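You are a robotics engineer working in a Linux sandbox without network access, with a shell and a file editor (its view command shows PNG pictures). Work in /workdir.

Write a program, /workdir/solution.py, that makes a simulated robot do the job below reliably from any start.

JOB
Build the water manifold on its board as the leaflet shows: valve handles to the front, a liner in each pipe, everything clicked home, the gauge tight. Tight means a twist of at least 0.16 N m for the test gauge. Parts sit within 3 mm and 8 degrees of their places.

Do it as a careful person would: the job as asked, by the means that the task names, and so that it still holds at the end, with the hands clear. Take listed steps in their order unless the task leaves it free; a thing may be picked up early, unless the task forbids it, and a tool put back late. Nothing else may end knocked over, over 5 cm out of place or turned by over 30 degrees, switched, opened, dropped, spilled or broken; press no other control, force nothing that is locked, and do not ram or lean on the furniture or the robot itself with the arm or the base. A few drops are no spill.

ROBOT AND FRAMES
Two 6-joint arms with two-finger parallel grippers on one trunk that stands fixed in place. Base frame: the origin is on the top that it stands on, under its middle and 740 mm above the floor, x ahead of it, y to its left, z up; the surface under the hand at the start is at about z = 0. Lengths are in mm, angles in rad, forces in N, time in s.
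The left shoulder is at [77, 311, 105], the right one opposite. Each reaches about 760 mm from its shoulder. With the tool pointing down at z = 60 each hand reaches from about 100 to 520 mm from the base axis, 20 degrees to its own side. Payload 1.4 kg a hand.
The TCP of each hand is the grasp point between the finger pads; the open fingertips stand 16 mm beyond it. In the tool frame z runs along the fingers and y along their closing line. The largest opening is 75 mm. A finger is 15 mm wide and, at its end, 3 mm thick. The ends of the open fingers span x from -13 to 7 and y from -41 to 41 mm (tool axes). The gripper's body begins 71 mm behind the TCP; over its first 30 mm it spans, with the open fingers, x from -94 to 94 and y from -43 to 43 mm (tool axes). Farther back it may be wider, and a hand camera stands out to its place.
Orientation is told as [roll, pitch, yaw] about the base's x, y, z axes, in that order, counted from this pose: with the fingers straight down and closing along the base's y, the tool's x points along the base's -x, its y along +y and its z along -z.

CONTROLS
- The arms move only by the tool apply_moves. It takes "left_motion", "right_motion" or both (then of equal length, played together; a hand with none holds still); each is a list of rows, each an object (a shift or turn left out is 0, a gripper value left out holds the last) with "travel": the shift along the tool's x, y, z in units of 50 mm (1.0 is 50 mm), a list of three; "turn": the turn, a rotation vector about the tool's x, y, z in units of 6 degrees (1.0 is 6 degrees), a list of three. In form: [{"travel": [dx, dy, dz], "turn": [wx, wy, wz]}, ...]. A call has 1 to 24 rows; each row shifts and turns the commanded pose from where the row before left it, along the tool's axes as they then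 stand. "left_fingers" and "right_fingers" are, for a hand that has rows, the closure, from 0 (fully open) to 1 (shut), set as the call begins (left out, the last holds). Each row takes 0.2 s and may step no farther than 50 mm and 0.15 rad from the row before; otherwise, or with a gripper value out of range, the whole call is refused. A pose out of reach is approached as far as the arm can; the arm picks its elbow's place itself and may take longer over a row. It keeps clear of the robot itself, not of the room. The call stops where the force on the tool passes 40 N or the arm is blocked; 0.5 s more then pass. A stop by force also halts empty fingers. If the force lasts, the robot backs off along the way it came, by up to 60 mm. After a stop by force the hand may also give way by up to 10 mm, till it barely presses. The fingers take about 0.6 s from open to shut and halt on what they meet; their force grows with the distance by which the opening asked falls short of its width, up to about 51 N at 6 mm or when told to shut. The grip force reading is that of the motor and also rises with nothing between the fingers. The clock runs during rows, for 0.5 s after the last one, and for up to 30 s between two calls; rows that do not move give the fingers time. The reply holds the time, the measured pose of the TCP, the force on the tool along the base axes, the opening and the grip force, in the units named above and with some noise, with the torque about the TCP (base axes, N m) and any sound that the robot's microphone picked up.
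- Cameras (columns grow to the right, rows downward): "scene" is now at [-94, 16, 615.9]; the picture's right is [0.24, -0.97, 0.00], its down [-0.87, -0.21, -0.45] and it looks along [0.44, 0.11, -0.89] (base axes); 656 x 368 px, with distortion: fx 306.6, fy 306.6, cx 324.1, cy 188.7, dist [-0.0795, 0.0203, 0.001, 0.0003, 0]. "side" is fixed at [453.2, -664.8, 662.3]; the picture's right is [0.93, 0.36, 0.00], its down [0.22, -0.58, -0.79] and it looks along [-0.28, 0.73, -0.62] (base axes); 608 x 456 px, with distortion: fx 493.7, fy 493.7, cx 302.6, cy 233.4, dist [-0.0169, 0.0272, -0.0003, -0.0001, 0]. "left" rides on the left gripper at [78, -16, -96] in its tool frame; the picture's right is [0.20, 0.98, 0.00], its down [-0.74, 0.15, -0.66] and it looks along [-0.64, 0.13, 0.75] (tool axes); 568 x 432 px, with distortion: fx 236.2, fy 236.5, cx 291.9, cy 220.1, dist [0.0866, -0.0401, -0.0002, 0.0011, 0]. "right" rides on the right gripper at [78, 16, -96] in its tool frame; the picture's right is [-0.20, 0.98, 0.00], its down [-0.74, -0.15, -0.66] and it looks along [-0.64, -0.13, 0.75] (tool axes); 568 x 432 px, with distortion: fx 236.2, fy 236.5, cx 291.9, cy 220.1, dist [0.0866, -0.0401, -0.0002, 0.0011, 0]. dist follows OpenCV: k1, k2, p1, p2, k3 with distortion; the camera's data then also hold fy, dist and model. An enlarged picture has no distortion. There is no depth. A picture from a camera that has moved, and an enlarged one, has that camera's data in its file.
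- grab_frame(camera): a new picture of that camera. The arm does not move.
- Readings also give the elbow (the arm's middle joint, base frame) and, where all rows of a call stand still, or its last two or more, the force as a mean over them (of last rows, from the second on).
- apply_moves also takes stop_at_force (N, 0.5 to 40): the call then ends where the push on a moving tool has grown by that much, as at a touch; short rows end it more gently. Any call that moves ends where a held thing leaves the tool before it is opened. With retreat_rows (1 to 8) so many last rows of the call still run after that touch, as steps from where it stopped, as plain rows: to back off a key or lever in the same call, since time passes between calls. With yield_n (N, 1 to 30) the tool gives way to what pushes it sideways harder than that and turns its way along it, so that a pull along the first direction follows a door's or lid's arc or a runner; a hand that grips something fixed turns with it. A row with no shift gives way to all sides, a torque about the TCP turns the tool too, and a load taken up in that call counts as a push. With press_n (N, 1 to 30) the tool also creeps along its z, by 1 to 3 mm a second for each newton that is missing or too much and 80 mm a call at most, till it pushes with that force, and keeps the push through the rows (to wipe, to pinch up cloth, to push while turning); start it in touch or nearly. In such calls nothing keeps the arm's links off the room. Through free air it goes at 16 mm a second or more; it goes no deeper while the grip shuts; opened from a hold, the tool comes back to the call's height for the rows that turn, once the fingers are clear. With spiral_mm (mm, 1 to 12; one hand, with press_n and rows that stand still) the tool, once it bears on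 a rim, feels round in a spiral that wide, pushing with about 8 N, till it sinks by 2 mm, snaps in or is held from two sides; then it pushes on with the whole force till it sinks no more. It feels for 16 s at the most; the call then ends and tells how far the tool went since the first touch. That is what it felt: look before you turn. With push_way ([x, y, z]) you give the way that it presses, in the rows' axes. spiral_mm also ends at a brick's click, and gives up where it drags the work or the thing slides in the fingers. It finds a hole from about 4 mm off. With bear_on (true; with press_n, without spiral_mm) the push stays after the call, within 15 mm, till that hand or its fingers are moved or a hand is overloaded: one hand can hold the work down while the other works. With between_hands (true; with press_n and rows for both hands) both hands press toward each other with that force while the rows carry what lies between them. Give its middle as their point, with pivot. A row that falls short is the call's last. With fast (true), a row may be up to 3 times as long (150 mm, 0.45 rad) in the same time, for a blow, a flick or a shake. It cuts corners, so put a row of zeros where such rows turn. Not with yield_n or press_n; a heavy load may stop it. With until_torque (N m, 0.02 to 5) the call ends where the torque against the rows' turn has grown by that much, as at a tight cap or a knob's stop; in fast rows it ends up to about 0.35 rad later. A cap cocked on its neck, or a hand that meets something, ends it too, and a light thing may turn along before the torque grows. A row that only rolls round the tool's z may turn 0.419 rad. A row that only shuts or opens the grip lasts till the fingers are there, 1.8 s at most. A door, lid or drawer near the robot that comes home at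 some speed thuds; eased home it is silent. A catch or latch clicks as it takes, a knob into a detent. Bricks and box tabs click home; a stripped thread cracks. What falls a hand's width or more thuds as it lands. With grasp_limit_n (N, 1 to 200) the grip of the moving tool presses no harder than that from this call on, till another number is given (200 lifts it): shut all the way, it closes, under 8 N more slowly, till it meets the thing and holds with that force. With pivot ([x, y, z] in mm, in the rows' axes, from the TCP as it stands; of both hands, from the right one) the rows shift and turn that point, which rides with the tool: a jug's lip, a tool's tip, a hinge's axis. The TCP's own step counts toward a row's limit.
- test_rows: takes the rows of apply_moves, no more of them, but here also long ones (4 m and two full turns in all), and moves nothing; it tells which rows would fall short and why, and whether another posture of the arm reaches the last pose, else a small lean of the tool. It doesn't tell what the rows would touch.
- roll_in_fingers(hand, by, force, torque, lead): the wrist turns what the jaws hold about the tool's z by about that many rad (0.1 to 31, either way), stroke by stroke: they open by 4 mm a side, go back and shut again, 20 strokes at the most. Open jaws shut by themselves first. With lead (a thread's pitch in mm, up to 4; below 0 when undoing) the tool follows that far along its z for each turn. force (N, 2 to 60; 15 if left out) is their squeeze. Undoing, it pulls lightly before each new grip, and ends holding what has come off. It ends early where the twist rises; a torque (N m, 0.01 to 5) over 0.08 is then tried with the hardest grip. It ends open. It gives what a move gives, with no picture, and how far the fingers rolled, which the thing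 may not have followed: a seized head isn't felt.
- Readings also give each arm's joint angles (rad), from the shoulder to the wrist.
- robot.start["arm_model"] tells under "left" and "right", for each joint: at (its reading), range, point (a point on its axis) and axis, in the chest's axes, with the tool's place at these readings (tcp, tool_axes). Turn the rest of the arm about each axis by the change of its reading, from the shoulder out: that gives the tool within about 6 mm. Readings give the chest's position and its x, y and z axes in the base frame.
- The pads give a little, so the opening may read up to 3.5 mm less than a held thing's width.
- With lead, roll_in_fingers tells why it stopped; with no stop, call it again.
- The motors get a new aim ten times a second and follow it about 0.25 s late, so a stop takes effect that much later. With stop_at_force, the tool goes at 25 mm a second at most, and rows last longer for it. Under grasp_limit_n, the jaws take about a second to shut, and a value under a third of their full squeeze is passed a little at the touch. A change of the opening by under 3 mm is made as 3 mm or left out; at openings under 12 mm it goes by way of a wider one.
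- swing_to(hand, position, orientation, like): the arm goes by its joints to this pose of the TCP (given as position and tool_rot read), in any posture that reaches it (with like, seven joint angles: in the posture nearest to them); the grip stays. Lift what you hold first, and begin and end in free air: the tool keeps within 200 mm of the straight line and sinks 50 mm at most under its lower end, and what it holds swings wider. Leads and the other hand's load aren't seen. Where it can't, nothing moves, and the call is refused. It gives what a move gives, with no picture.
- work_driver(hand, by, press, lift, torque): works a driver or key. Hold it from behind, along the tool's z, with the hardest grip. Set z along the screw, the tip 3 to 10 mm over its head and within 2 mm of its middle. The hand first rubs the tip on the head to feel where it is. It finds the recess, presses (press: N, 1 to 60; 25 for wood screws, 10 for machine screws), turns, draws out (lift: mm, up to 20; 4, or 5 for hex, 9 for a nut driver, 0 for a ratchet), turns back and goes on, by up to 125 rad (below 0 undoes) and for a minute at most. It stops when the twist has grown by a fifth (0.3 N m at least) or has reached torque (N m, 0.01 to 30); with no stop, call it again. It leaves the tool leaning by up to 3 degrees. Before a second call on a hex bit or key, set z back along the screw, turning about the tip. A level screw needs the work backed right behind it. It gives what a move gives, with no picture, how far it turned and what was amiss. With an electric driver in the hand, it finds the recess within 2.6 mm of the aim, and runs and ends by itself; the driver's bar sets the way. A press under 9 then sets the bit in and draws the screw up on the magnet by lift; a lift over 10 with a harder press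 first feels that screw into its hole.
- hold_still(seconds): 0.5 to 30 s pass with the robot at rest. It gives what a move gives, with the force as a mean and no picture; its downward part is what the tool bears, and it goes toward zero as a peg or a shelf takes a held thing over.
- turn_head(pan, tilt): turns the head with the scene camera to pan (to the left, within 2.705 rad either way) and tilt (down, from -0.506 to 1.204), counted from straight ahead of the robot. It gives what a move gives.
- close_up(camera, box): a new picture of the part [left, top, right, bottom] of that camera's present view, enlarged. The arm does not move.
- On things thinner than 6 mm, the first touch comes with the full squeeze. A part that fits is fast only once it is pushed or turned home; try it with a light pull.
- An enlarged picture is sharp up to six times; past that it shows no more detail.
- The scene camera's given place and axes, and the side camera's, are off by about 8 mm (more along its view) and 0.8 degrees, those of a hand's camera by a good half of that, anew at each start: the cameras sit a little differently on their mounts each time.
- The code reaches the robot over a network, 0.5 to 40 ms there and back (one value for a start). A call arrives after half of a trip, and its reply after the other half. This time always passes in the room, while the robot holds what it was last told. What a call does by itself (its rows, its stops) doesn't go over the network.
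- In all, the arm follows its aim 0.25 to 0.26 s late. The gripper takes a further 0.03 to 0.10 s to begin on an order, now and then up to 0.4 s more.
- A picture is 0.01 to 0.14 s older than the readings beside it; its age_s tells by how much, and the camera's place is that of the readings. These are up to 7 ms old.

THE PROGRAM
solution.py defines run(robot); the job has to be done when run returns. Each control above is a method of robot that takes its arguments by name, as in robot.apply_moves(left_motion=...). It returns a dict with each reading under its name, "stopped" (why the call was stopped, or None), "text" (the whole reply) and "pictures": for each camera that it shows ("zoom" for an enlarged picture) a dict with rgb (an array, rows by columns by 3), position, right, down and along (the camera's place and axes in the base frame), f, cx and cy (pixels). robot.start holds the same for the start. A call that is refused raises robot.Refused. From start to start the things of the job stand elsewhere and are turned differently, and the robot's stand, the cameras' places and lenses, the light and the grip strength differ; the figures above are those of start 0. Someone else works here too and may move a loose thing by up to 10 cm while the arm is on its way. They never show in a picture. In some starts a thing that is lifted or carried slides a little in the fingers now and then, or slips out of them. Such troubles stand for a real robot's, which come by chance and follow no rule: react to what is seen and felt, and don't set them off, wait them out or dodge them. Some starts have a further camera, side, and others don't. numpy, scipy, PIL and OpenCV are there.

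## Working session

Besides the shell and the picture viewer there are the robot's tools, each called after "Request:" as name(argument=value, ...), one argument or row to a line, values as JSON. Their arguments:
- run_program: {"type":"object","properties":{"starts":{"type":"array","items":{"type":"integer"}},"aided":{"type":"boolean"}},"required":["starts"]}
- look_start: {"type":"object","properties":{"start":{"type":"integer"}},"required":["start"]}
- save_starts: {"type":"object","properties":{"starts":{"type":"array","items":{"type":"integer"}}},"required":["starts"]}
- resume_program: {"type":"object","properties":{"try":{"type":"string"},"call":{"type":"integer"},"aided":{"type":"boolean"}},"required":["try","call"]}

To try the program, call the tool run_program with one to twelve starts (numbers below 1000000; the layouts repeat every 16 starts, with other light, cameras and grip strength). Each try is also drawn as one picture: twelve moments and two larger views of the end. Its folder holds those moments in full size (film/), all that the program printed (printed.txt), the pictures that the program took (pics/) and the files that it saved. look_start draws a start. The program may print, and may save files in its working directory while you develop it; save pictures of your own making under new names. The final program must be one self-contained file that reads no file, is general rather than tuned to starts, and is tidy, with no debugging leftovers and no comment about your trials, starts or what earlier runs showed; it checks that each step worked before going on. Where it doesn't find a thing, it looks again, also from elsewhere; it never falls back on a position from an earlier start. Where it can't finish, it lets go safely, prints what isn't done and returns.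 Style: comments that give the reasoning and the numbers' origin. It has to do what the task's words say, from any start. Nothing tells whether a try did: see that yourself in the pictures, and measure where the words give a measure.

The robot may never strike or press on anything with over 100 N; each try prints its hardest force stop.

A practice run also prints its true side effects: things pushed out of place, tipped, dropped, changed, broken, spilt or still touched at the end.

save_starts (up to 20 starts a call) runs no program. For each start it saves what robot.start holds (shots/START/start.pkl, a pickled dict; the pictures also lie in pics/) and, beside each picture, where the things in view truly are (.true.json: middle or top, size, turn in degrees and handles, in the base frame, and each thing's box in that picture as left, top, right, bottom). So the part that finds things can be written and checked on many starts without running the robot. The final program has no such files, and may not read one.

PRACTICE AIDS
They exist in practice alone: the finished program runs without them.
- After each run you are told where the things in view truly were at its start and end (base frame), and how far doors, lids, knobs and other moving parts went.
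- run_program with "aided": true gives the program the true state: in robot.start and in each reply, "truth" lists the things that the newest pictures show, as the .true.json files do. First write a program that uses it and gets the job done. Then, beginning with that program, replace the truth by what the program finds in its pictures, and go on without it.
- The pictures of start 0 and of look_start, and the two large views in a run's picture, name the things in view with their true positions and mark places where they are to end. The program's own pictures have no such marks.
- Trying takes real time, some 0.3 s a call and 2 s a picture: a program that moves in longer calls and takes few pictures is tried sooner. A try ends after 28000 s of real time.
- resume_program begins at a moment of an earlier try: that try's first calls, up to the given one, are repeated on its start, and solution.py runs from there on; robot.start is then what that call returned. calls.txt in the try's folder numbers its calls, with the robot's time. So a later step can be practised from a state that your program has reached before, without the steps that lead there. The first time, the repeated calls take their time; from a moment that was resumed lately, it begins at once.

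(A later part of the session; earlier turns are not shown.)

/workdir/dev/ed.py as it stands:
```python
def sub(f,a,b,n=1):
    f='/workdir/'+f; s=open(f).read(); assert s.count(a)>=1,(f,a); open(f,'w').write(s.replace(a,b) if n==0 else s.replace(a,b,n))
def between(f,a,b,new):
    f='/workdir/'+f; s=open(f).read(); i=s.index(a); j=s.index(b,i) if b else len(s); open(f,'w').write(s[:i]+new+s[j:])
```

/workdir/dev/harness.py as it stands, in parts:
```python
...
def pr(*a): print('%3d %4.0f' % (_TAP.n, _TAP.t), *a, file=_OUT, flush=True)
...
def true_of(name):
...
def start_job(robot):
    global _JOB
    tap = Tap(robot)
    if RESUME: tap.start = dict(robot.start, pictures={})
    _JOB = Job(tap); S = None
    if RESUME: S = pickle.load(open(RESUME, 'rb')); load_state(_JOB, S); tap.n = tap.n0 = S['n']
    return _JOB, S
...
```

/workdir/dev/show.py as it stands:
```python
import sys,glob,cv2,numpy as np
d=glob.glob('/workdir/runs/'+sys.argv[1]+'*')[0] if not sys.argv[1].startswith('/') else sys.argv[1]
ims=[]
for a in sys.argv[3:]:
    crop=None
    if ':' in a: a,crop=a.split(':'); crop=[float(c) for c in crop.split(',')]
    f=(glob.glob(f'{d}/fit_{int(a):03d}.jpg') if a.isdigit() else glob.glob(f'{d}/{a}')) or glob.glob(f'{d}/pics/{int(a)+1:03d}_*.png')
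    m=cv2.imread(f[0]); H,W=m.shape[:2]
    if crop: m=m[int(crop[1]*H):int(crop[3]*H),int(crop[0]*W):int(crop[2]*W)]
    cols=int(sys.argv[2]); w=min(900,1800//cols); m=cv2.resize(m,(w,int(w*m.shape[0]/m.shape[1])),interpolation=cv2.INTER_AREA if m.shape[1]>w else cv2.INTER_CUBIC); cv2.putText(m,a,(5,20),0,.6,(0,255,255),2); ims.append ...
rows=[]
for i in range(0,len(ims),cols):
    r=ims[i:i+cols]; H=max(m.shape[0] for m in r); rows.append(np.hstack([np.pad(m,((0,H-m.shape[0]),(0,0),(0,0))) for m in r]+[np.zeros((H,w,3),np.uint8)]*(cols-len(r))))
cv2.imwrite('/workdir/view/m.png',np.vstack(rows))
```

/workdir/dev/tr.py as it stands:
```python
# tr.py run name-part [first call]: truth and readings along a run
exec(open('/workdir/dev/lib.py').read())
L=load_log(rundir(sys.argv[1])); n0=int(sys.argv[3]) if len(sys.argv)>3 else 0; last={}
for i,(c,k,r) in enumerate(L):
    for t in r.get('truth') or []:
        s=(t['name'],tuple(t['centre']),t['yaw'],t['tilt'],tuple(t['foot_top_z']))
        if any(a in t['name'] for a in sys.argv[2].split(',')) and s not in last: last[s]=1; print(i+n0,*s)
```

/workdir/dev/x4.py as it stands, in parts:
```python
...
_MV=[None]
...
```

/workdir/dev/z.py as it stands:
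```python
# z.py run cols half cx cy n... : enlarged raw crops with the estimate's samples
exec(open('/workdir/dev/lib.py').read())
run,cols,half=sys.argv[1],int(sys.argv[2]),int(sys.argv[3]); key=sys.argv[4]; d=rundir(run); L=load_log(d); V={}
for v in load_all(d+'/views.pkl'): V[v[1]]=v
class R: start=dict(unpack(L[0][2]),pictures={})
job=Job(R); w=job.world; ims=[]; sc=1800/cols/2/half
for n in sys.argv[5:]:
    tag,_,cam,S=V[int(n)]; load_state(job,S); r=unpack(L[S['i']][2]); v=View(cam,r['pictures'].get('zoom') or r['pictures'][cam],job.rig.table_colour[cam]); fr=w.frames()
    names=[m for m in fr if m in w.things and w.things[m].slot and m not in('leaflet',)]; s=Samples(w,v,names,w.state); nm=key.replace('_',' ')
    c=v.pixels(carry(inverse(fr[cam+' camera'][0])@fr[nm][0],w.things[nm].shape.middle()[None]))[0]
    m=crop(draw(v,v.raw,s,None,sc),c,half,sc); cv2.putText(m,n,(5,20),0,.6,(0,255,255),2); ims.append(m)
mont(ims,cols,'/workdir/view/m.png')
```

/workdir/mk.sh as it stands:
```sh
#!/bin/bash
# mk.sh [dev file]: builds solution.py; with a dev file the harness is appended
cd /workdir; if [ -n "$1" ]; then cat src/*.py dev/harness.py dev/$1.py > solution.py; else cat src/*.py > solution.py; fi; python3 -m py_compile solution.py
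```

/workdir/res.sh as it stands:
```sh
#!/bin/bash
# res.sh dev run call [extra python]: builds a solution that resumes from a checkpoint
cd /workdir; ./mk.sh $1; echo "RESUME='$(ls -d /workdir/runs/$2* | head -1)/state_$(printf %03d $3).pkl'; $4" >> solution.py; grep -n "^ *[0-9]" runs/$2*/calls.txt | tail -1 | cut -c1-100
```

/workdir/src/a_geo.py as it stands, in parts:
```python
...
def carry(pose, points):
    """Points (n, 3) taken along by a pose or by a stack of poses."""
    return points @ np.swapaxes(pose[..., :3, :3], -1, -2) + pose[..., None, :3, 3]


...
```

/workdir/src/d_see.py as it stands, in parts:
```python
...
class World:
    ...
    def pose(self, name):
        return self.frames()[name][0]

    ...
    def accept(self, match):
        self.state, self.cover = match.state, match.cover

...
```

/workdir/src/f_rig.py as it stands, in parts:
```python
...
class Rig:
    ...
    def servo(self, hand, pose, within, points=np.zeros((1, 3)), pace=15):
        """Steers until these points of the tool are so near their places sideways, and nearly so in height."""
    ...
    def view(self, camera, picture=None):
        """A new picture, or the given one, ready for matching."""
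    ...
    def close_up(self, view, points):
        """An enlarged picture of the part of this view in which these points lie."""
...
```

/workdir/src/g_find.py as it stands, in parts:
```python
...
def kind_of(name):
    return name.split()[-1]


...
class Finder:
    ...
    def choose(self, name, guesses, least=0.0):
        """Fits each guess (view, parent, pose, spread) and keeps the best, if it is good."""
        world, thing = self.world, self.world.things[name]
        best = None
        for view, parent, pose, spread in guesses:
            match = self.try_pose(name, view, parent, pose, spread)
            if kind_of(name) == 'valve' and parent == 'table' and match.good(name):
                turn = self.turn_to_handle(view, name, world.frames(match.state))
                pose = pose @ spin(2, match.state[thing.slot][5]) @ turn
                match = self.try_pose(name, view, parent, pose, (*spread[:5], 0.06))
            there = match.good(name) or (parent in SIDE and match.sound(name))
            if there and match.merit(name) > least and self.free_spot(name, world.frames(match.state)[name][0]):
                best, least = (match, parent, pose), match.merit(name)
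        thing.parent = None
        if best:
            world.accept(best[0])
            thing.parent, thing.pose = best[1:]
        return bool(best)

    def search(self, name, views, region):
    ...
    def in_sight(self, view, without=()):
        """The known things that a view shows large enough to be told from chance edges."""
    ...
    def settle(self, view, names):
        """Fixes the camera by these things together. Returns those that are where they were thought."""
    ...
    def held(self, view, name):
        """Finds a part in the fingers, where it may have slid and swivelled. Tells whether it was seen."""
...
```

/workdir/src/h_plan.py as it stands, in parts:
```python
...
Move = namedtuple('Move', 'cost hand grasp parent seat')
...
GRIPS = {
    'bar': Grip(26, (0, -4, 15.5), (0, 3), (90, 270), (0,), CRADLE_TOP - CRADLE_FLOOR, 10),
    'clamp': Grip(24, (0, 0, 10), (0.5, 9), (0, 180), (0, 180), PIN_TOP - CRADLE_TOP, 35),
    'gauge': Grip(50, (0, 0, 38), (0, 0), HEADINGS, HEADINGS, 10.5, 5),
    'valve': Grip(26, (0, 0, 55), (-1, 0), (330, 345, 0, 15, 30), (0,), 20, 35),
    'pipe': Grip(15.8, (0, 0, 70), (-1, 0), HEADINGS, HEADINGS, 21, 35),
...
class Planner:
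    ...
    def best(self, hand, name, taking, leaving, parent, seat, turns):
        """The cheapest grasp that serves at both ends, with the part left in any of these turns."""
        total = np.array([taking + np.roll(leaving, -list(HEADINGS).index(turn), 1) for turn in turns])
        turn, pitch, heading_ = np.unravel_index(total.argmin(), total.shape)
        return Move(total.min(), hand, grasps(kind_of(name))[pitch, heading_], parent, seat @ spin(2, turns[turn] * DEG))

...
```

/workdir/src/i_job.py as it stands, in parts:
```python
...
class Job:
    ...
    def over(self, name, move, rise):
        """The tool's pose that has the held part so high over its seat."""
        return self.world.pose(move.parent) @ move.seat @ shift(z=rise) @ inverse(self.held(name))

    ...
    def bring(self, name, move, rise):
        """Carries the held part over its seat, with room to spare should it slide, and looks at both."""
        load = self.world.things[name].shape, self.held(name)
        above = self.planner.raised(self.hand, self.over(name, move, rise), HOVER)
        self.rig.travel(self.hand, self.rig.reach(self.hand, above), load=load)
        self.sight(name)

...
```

View /workdir/view/m.png

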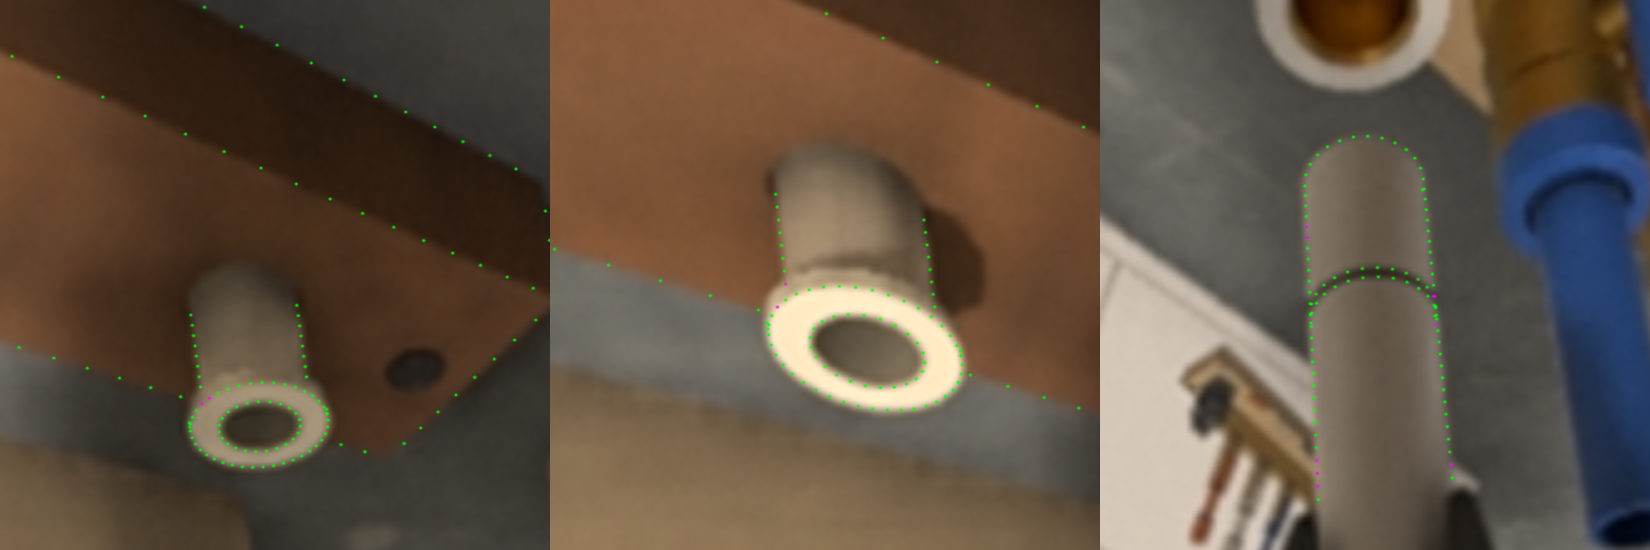

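```bash
cd /workdir; export OMP_NUM_THREADS=1; python3 dev/z.py 022 4 45 red_liner 485 488 496 538 && cp view/m.png view/a.png; python3 dev/z.py 022 4 45 blue_liner 556 559 567 575; python3 -c "
import cv2,numpy as np; cv2.imwrite('view/m.png',np.vstack([cv2.imread('view/a.png'),cv2.imread('view/m.png')]))"; python3 dev/tr.py 022 liner 474 | head -12
```

```text
474 pipe liner (285.0, -127.0, 18.0) -90.0 0 (8.0, 28.0)
474 pipe liner (285.0, -169.0, 18.0) -90.0 0 (8.0, 28.0)
474 pipe liner (285.0, -211.0, 18.0) -90.0 0 (8.0, 28.0)
474 pipe liner (285.0, -253.0, 18.0) -90.0 0 (8.0, 28.0)
480 pipe liner (286.0, -127.0, 18.0) -90.0 4 (8.0, 29.0)
481 pipe liner (285.0, -127.0, 43.0) -90.0 4 (33.0, 54.0)
482 pipe liner (285.0, -128.0, 90.0) -90.0 4 (79.0, 100.0)
484 pipe liner (253.0, 194.0, 229.0) -59.0 10 (218.0, 241.0)
486 pipe liner (253.0, 199.0, 206.0) -59.0 7 (195.0, 216.0)
487 pipe liner (253.0, 199.0, 205.0) -59.0 7 (195.0, 216.0)
489 pipe liner (253.0, 199.0, 200.0) -60.0 7 (189.0, 211.0)
490 pipe liner (253.0, 197.0, 204.0) -60.0 6 (193.0, 215.0)Traceback (most recent call last):
  File "/workdir/dev/z.py", line 10, in <module>
    c=v.pixels(carry(inverse(fr[cam+' camera'][0])@fr[nm][0],w.things[nm].shape.middle()[None]))[0]
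                                                   ~~^^^^
KeyError: 'blue liner'
```

View /workdir/view/m.png

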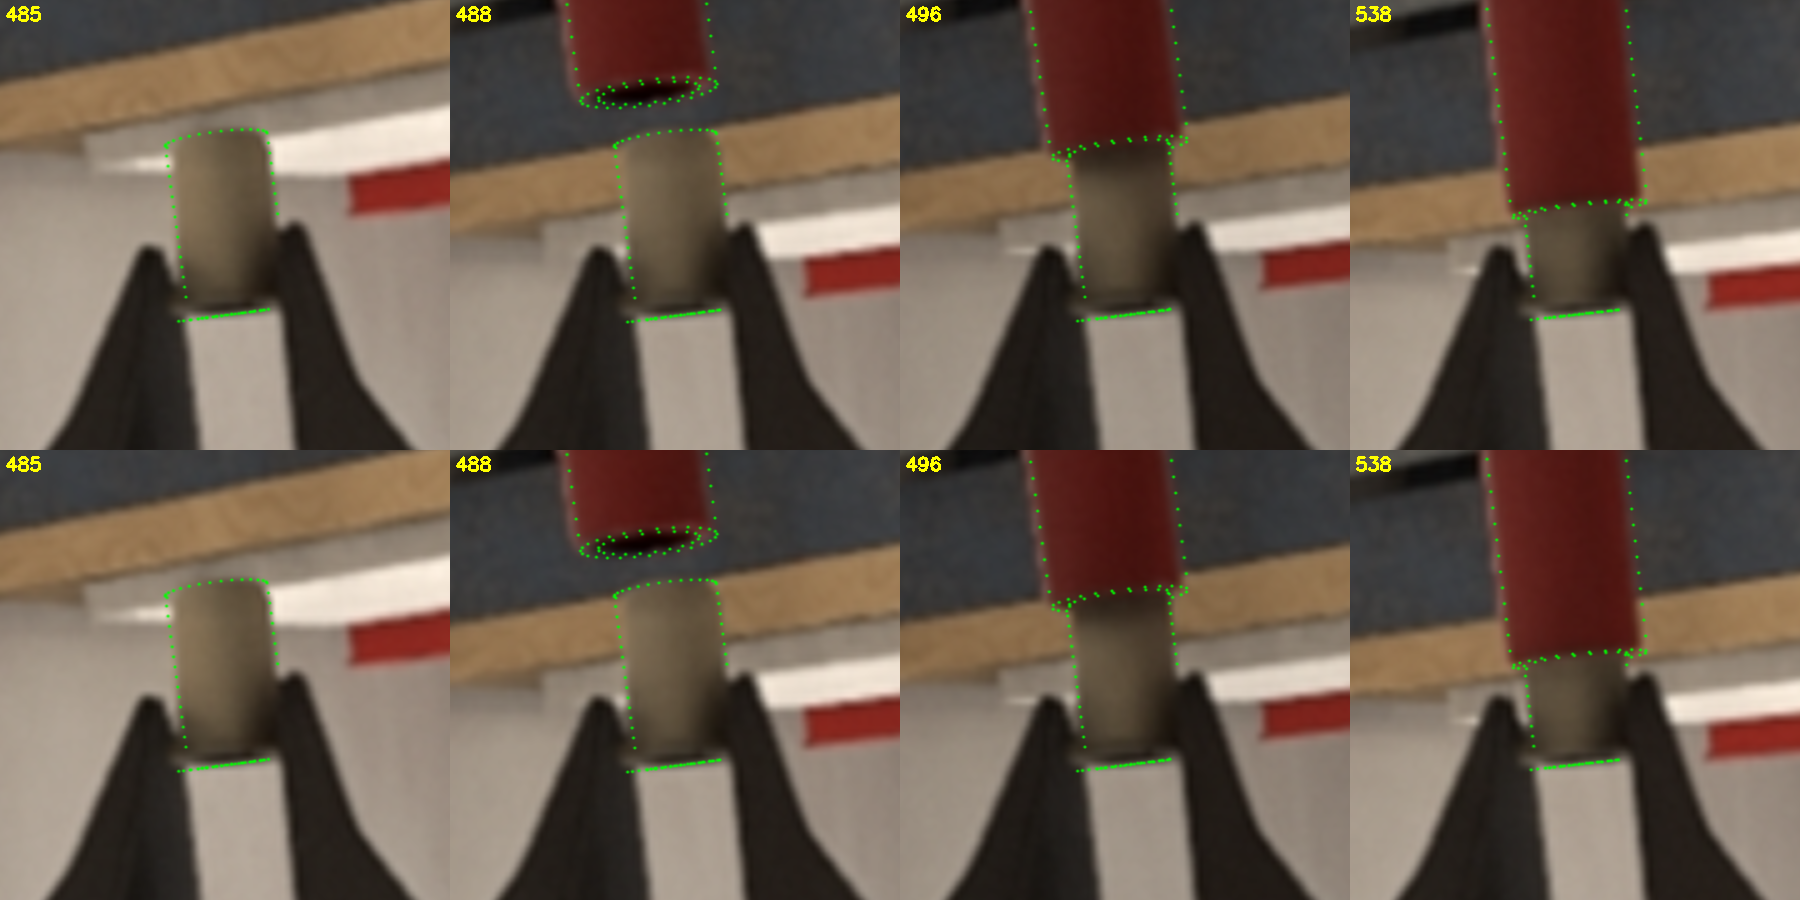

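```bash
cd /workdir; export OMP_NUM_THREADS=1; cat > dev/x5.py <<'E'
exec(open('/workdir/dev/x4.py').read())
def run(robot):
    job,S=start_job(robot); rig,w=job.rig,job.world; name=S['name']; move=_MV[0]=Move(*S['move']); mouth=GRIPS[kind_of(name)].depth
    try:
        job.bring(name,move,mouth); whole=rig.view('scene')
        for rise in (5,):
            rig.servo(job.hand,job.over(name,move,mouth+rise),1.0); v=rig.view(job.hand); job.finder.settle(v,job.finder.in_sight(v)); job.finder.held(v,name)
            pts=carry(w.pose(move.parent)@move.seat,np.array([(x,y,z) for x in(-12,12) for y in (-12,12) for z in (mouth-12,mouth+28)],float))
            rig.close_up(v,pts); rig.close_up(whole,pts); pr(true_of(name),true_of(move.parent))
    except Exception: pr(traceback.format_exc())
E
./res.sh x5 022 554
```

```text
583:583 742.0 s grab_frame
```

Request:
resume_program(
  try="022_start0",
  call=554,
  aided=true,
)

```text
start 0: the program ran to its end; ended at 721 s after 3 calls; force stops 0; side effects: pm liner2 is still touched; picture: runs/023_start0/film.png
truly, at the start (base frame, mm): brass manifold bar middle [364.0, 159.0, 26.0], turned -93.0 degrees; pipe liner middle [285.0, -127.0, 18.0], turned -90.0 degrees; pipe liner middle [285.0, -169.0, 18.0], turned -90.0 degrees; pipe liner middle [285.0, -211.0, 18.0], turned -90.0 degrees; pipe liner middle [285.0, -253.0, 18.0], turned -90.0 degrees; saddle clamp middle [401.0, 497.0, 9.0], turned -92.0 degrees; saddle clamp middle [385.0, 432.0, 9.0], turned -81.0 degrees; test gauge middle [390.0, 565.0, 31.0], turned -90.0 degrees; red ball valve middle [264.0, 380.0, 33.0], turned -116.0 degrees; blue ball valve middle [109.0, 454.0, 33.0], turned -70.0 degrees; white ball valve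 middle [277.0, 471.0, 33.0], turned -81.0 degrees; orange ball valve middle [161.0, 371.0, 33.0], turned -114.0 degrees; red pipe length middle [360.0, -169.0, 48.0], turned -90.0 degrees; blue pipe length middle [360.0, -253.0, 48.0], turned -90.0 degrees; white pipe length middle [360.0, -127.0, 48.0], turned -90.0 degrees; orange pipe length middle [360.0, -211.0, 48.0], turned -90.0 degrees
truly, at the end (base frame, mm): brass manifold bar middle [255.0, 145.0, 56.0], turned -90.0 degrees; pipe liner middle [255.0, 199.0, 182.0], turned -61.0 degrees; pipe liner middle [254.0, 140.0, 227.0], turned -58.0 degrees; pipe liner middle [285.0, -211.0, 18.0], turned -90.0 degrees; pipe liner middle [285.0, -253.0, 18.0], turned -90.0 degrees; saddle clamp middle [255.0, 308.0, 65.0], turned -90.0 degrees; saddle clamp middle [255.0, -18.0, 65.0], turned -90.0 degrees; test gauge middle [255.0, 257.0, 81.0], turned -166.0 degrees; red ball valve middle [249.0, 198.0, 94.0], turned -91.0 degrees; blue ball valve middle [249.0, 141.0, 94.0], turned -89.0 degrees; white ball valve middle [249.0, 85.0, 94.0], turned -91.0 degrees; orange ball valve middle [249.0, 29.0, 94.0], turned -89.0 degrees; red pipe length middle [255.0, 199.0, 148.0], turned -45.0 degrees; blue pipe length middle [255.0, 141.0, 148.0], turned -44.0 degrees; white pipe length middle [255.0, 84.0, 148.0], turned -60.0 degrees; orange pipe length middle [255.0, 30.0, 148.0], turned -44.0 degrees
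```

```bash
cd /workdir; export OMP_NUM_THREADS=1; cat runs/023_start0/out.txt | cut -c1-200 | grep -v '^ *\(File\|~\|r=f\|\^\)'; ls runs/023_start0/pics; python3 dev/z.py 022 3 45 blue_liner 556 559 565
```

```text
556  720    fit right strain 4.6 board 15/78/60; bar 8/75/50; gauge 60/86/97; first clamp 46/50/94; red valve 89/81/71; red pipe 63/59/59; blue valve 53/71/69; blue pipe 79/51/77; white pipe 46/64/46
556  720    fit right strain 1.7 blue liner 74/64/13
556  720    fit right strain 1.8 blue liner 74/65/13
556  720    fit right strain 0.7 blue liner 97/65/16
556  720    fit right strain 1.9 blue liner 94/65/16
556  720 sight off [   1.9    1.2   48.4  380.9 -625.3    1.7] true@556 [254.0, 140.0, 227.0] yaw -58.0 tilt 5 z [217.0, 238.0] est [258.7 129.9 227.1]
557  720 Traceback (most recent call last):
    rig.servo(job.hand,job.over(name,move,mouth+rise),1.0); v=rig.view(job.hand); job.finder.settle(v,job.finder.in_sight(v)); job.finder.held(v,name)
    self.steer(hand, pose, pace)
    r = _steer(s, hand, pose, *a, **k); T = s.world.pose(hand)
    lag = self.follow(hand, np.array([start @ nudge(step * share) for share in shares]))
    path = self.postures(hand, poses)
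    return self.world.read_for(hand, self.reach(hand, poses))
    raise Trouble(f'the {hand} arm does not reach there')
<run_path>.Trouble: the right arm does not reach there

612_right.json
612_right.png
614_right.json
614_right.png
615_scene.json
615_scene.pngTraceback (most recent call last):
  File "/workdir/dev/z.py", line 10, in <module>
    c=v.pixels(carry(inverse(fr[cam+' camera'][0])@fr[nm][0],w.things[nm].shape.middle()[None]))[0]
                                                   ~~^^^^
KeyError: 'blue liner'
```

View /workdir/view/m.png

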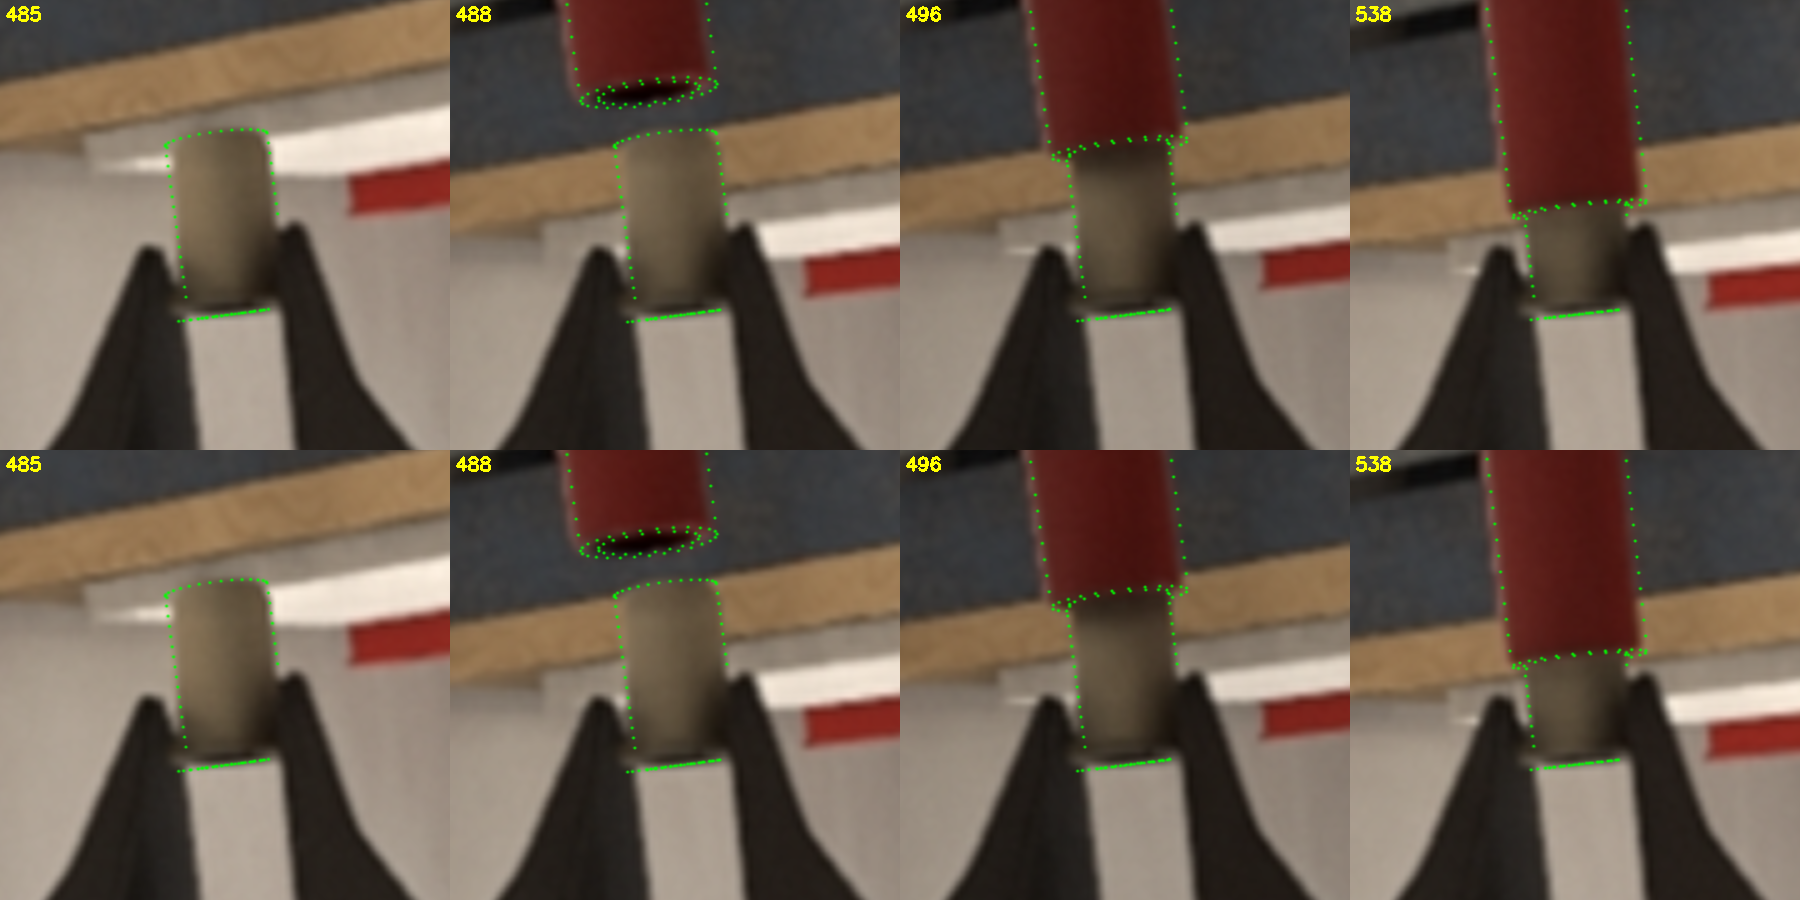

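```bash
cd /workdir; export OMP_NUM_THREADS=1; python3 - <<'E'
exec(open('/workdir/dev/ed.py').read())
sub('src/g_find.py',"""            world.accept(best[0])
            thing.parent, thing.pose = best[1:]
""","""            thing.parent, thing.pose = best[1:]
            world.accept(best[0])
""")
sub('dev/x5.py',"    try:\n","    job.finder.held=lambda v,n:True\n    try:\n")
E
./res.sh x5 022 554
```

```text
583:583 742.0 s grab_frame
```

Request:
resume_program(
  try="022_start0",
  call=554,
  aided=true,
)

```text
start 0: the program ran to its end; ended at 723 s after 9 calls; force stops 0; side effects: pm liner2 is still touched; picture: runs/024_start0/film.png
truly, at the start (base frame, mm): brass manifold bar middle [364.0, 159.0, 26.0], turned -93.0 degrees; pipe liner middle [285.0, -127.0, 18.0], turned -90.0 degrees; pipe liner middle [285.0, -169.0, 18.0], turned -90.0 degrees; pipe liner middle [285.0, -211.0, 18.0], turned -90.0 degrees; pipe liner middle [285.0, -253.0, 18.0], turned -90.0 degrees; saddle clamp middle [401.0, 497.0, 9.0], turned -92.0 degrees; saddle clamp middle [385.0, 432.0, 9.0], turned -81.0 degrees; test gauge middle [390.0, 565.0, 31.0], turned -90.0 degrees; red ball valve middle [264.0, 380.0, 33.0], turned -116.0 degrees; blue ball valve middle [109.0, 454.0, 33.0], turned -70.0 degrees; white ball valve middle [277.0, 471.0, 33.0], turned -81.0 degrees; orange ball valve middle [161.0, 371.0, 33.0], turned -114.0 degrees; red pipe length middle [360.0, -169.0, 48.0], turned -90.0 degrees; blue pipe length middle [360.0, -253.0, 48.0], turned -90.0 degrees; white pipe length middle [360.0, -127.0, 48.0], turned -90.0 degrees; orange pipe length middle [360.0, -211.0, 48.0], turned -90.0 degrees
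truly, at the end (base frame, mm): brass manifold bar middle [255.0, 145.0, 56.0], turned -90.0 degrees; pipe liner middle [255.0, 199.0, 182.0], turned -61.0 degrees; pipe liner middle [252.0, 140.0, 203.0], turned -59.0 degrees; pipe liner middle [285.0, -211.0, 18.0], turned -90.0 degrees; pipe liner middle [285.0, -253.0, 18.0], turned -90.0 degrees; saddle clamp middle [255.0, 308.0, 65.0], turned -90.0 degrees; saddle clamp middle [255.0, -18.0, 65.0], turned -90.0 degrees; test gauge middle [255.0, 257.0, 81.0], turned -166.0 degrees; red ball valve middle [249.0, 198.0, 94.0], turned -91.0 degrees; blue ball valve middle [249.0, 141.0, 94.0], turned -89.0 degrees; white ball valve middle [249.0, 85.0, 94.0], turned -91.0 degrees; orange ball valve middle [249.0, 29.0, 94.0], turned -89.0 degrees; red pipe length middle [255.0, 199.0, 148.0], turned -45.0 degrees; blue pipe length middle [255.0, 141.0, 148.0], turned -44.0 degrees; white pipe length middle [255.0, 84.0, 148.0], turned -60.0 degrees; orange pipe length middle [255.0, 30.0, 148.0], turned -44.0 degrees
```

```bash
cd /workdir; tail -2 runs/024_start0/out.txt | cut -c1-250; f=($(ls runs/024_start0/pics/*.png | xargs -n1 basename)); echo ${f[@]}; python3 dev/show.py 024 3 pics/${f[2]} pics/${f[4]} pics/${f[5]}
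```

```text
561  723    fit right strain 3.8 board 24/85/92; bar 15/77/30; gauge 60/89/97; first clamp 46/50/92; red valve 89/81/73; red pipe 63/57/59; blue valve 89/79/80; blue pipe 71/54/74; white valve 19/81/45; white pipe 71/77/50; orange pipe 8/77/57
563  723 true@563 [252.0, 140.0, 203.0] yaw -59.0 tilt 3 z [193.0, 213.0] est [258.6 134.9 203.8] true@563 [255.0, 141.0, 148.0] yaw -44.0 tilt 0 z [106.0, 190.0] est [260.4 134.1 147.6]
613_right.png 615_right.png 616_scene.png 620_right.png 621_zoom.png 622_zoom.png
```

```bash
cd /workdir; ls; wc -l src/*.py dev/*.py; ls runs | tail -5
```

```text
__pycache__
dev
exp
kin.py
mk.sh
mont.py
out.txt
pics
res.sh
runs
shots
solution.py
src
start0
tl.py
view
   249 src/a_geo.py
   212 src/b_models.py
    90 src/c_kin.py
   442 src/d_see.py
   115 src/e_room.py
   173 src/f_rig.py
   266 src/g_find.py
   146 src/h_plan.py
   212 src/i_job.py
    80 dev/calib.py
     5 dev/calib_par.py
     6 dev/cd.py
    16 dev/crops.py
     4 dev/ed.py
    87 dev/harness.py
    76 dev/lib.py
    22 dev/mksnap.py
    14 dev/show.py
     9 dev/snap.py
    22 dev/t1.py
    11 dev/t10.py
     5 dev/t11.py
    13 dev/t12.py
     6 dev/t13.py
     8 dev/t14.py
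     8 dev/t15.py
    18 dev/t16.py
    27 dev/t2.py
    36 dev/t3.py
    21 dev/t4.py
    20 dev/t5.py
    20 dev/t6.py
    26 dev/t7.py
    31 dev/t8.py
    32 dev/t9.py
     7 dev/tr.py
    23 dev/x1.py
    19 dev/x2.py
    89 dev/x3.py
    37 dev/x4.py
    11 dev/x5.py
    12 dev/z.py
  2726 total
020_start0
021_start0
022_start0
023_start0
024_start0
```

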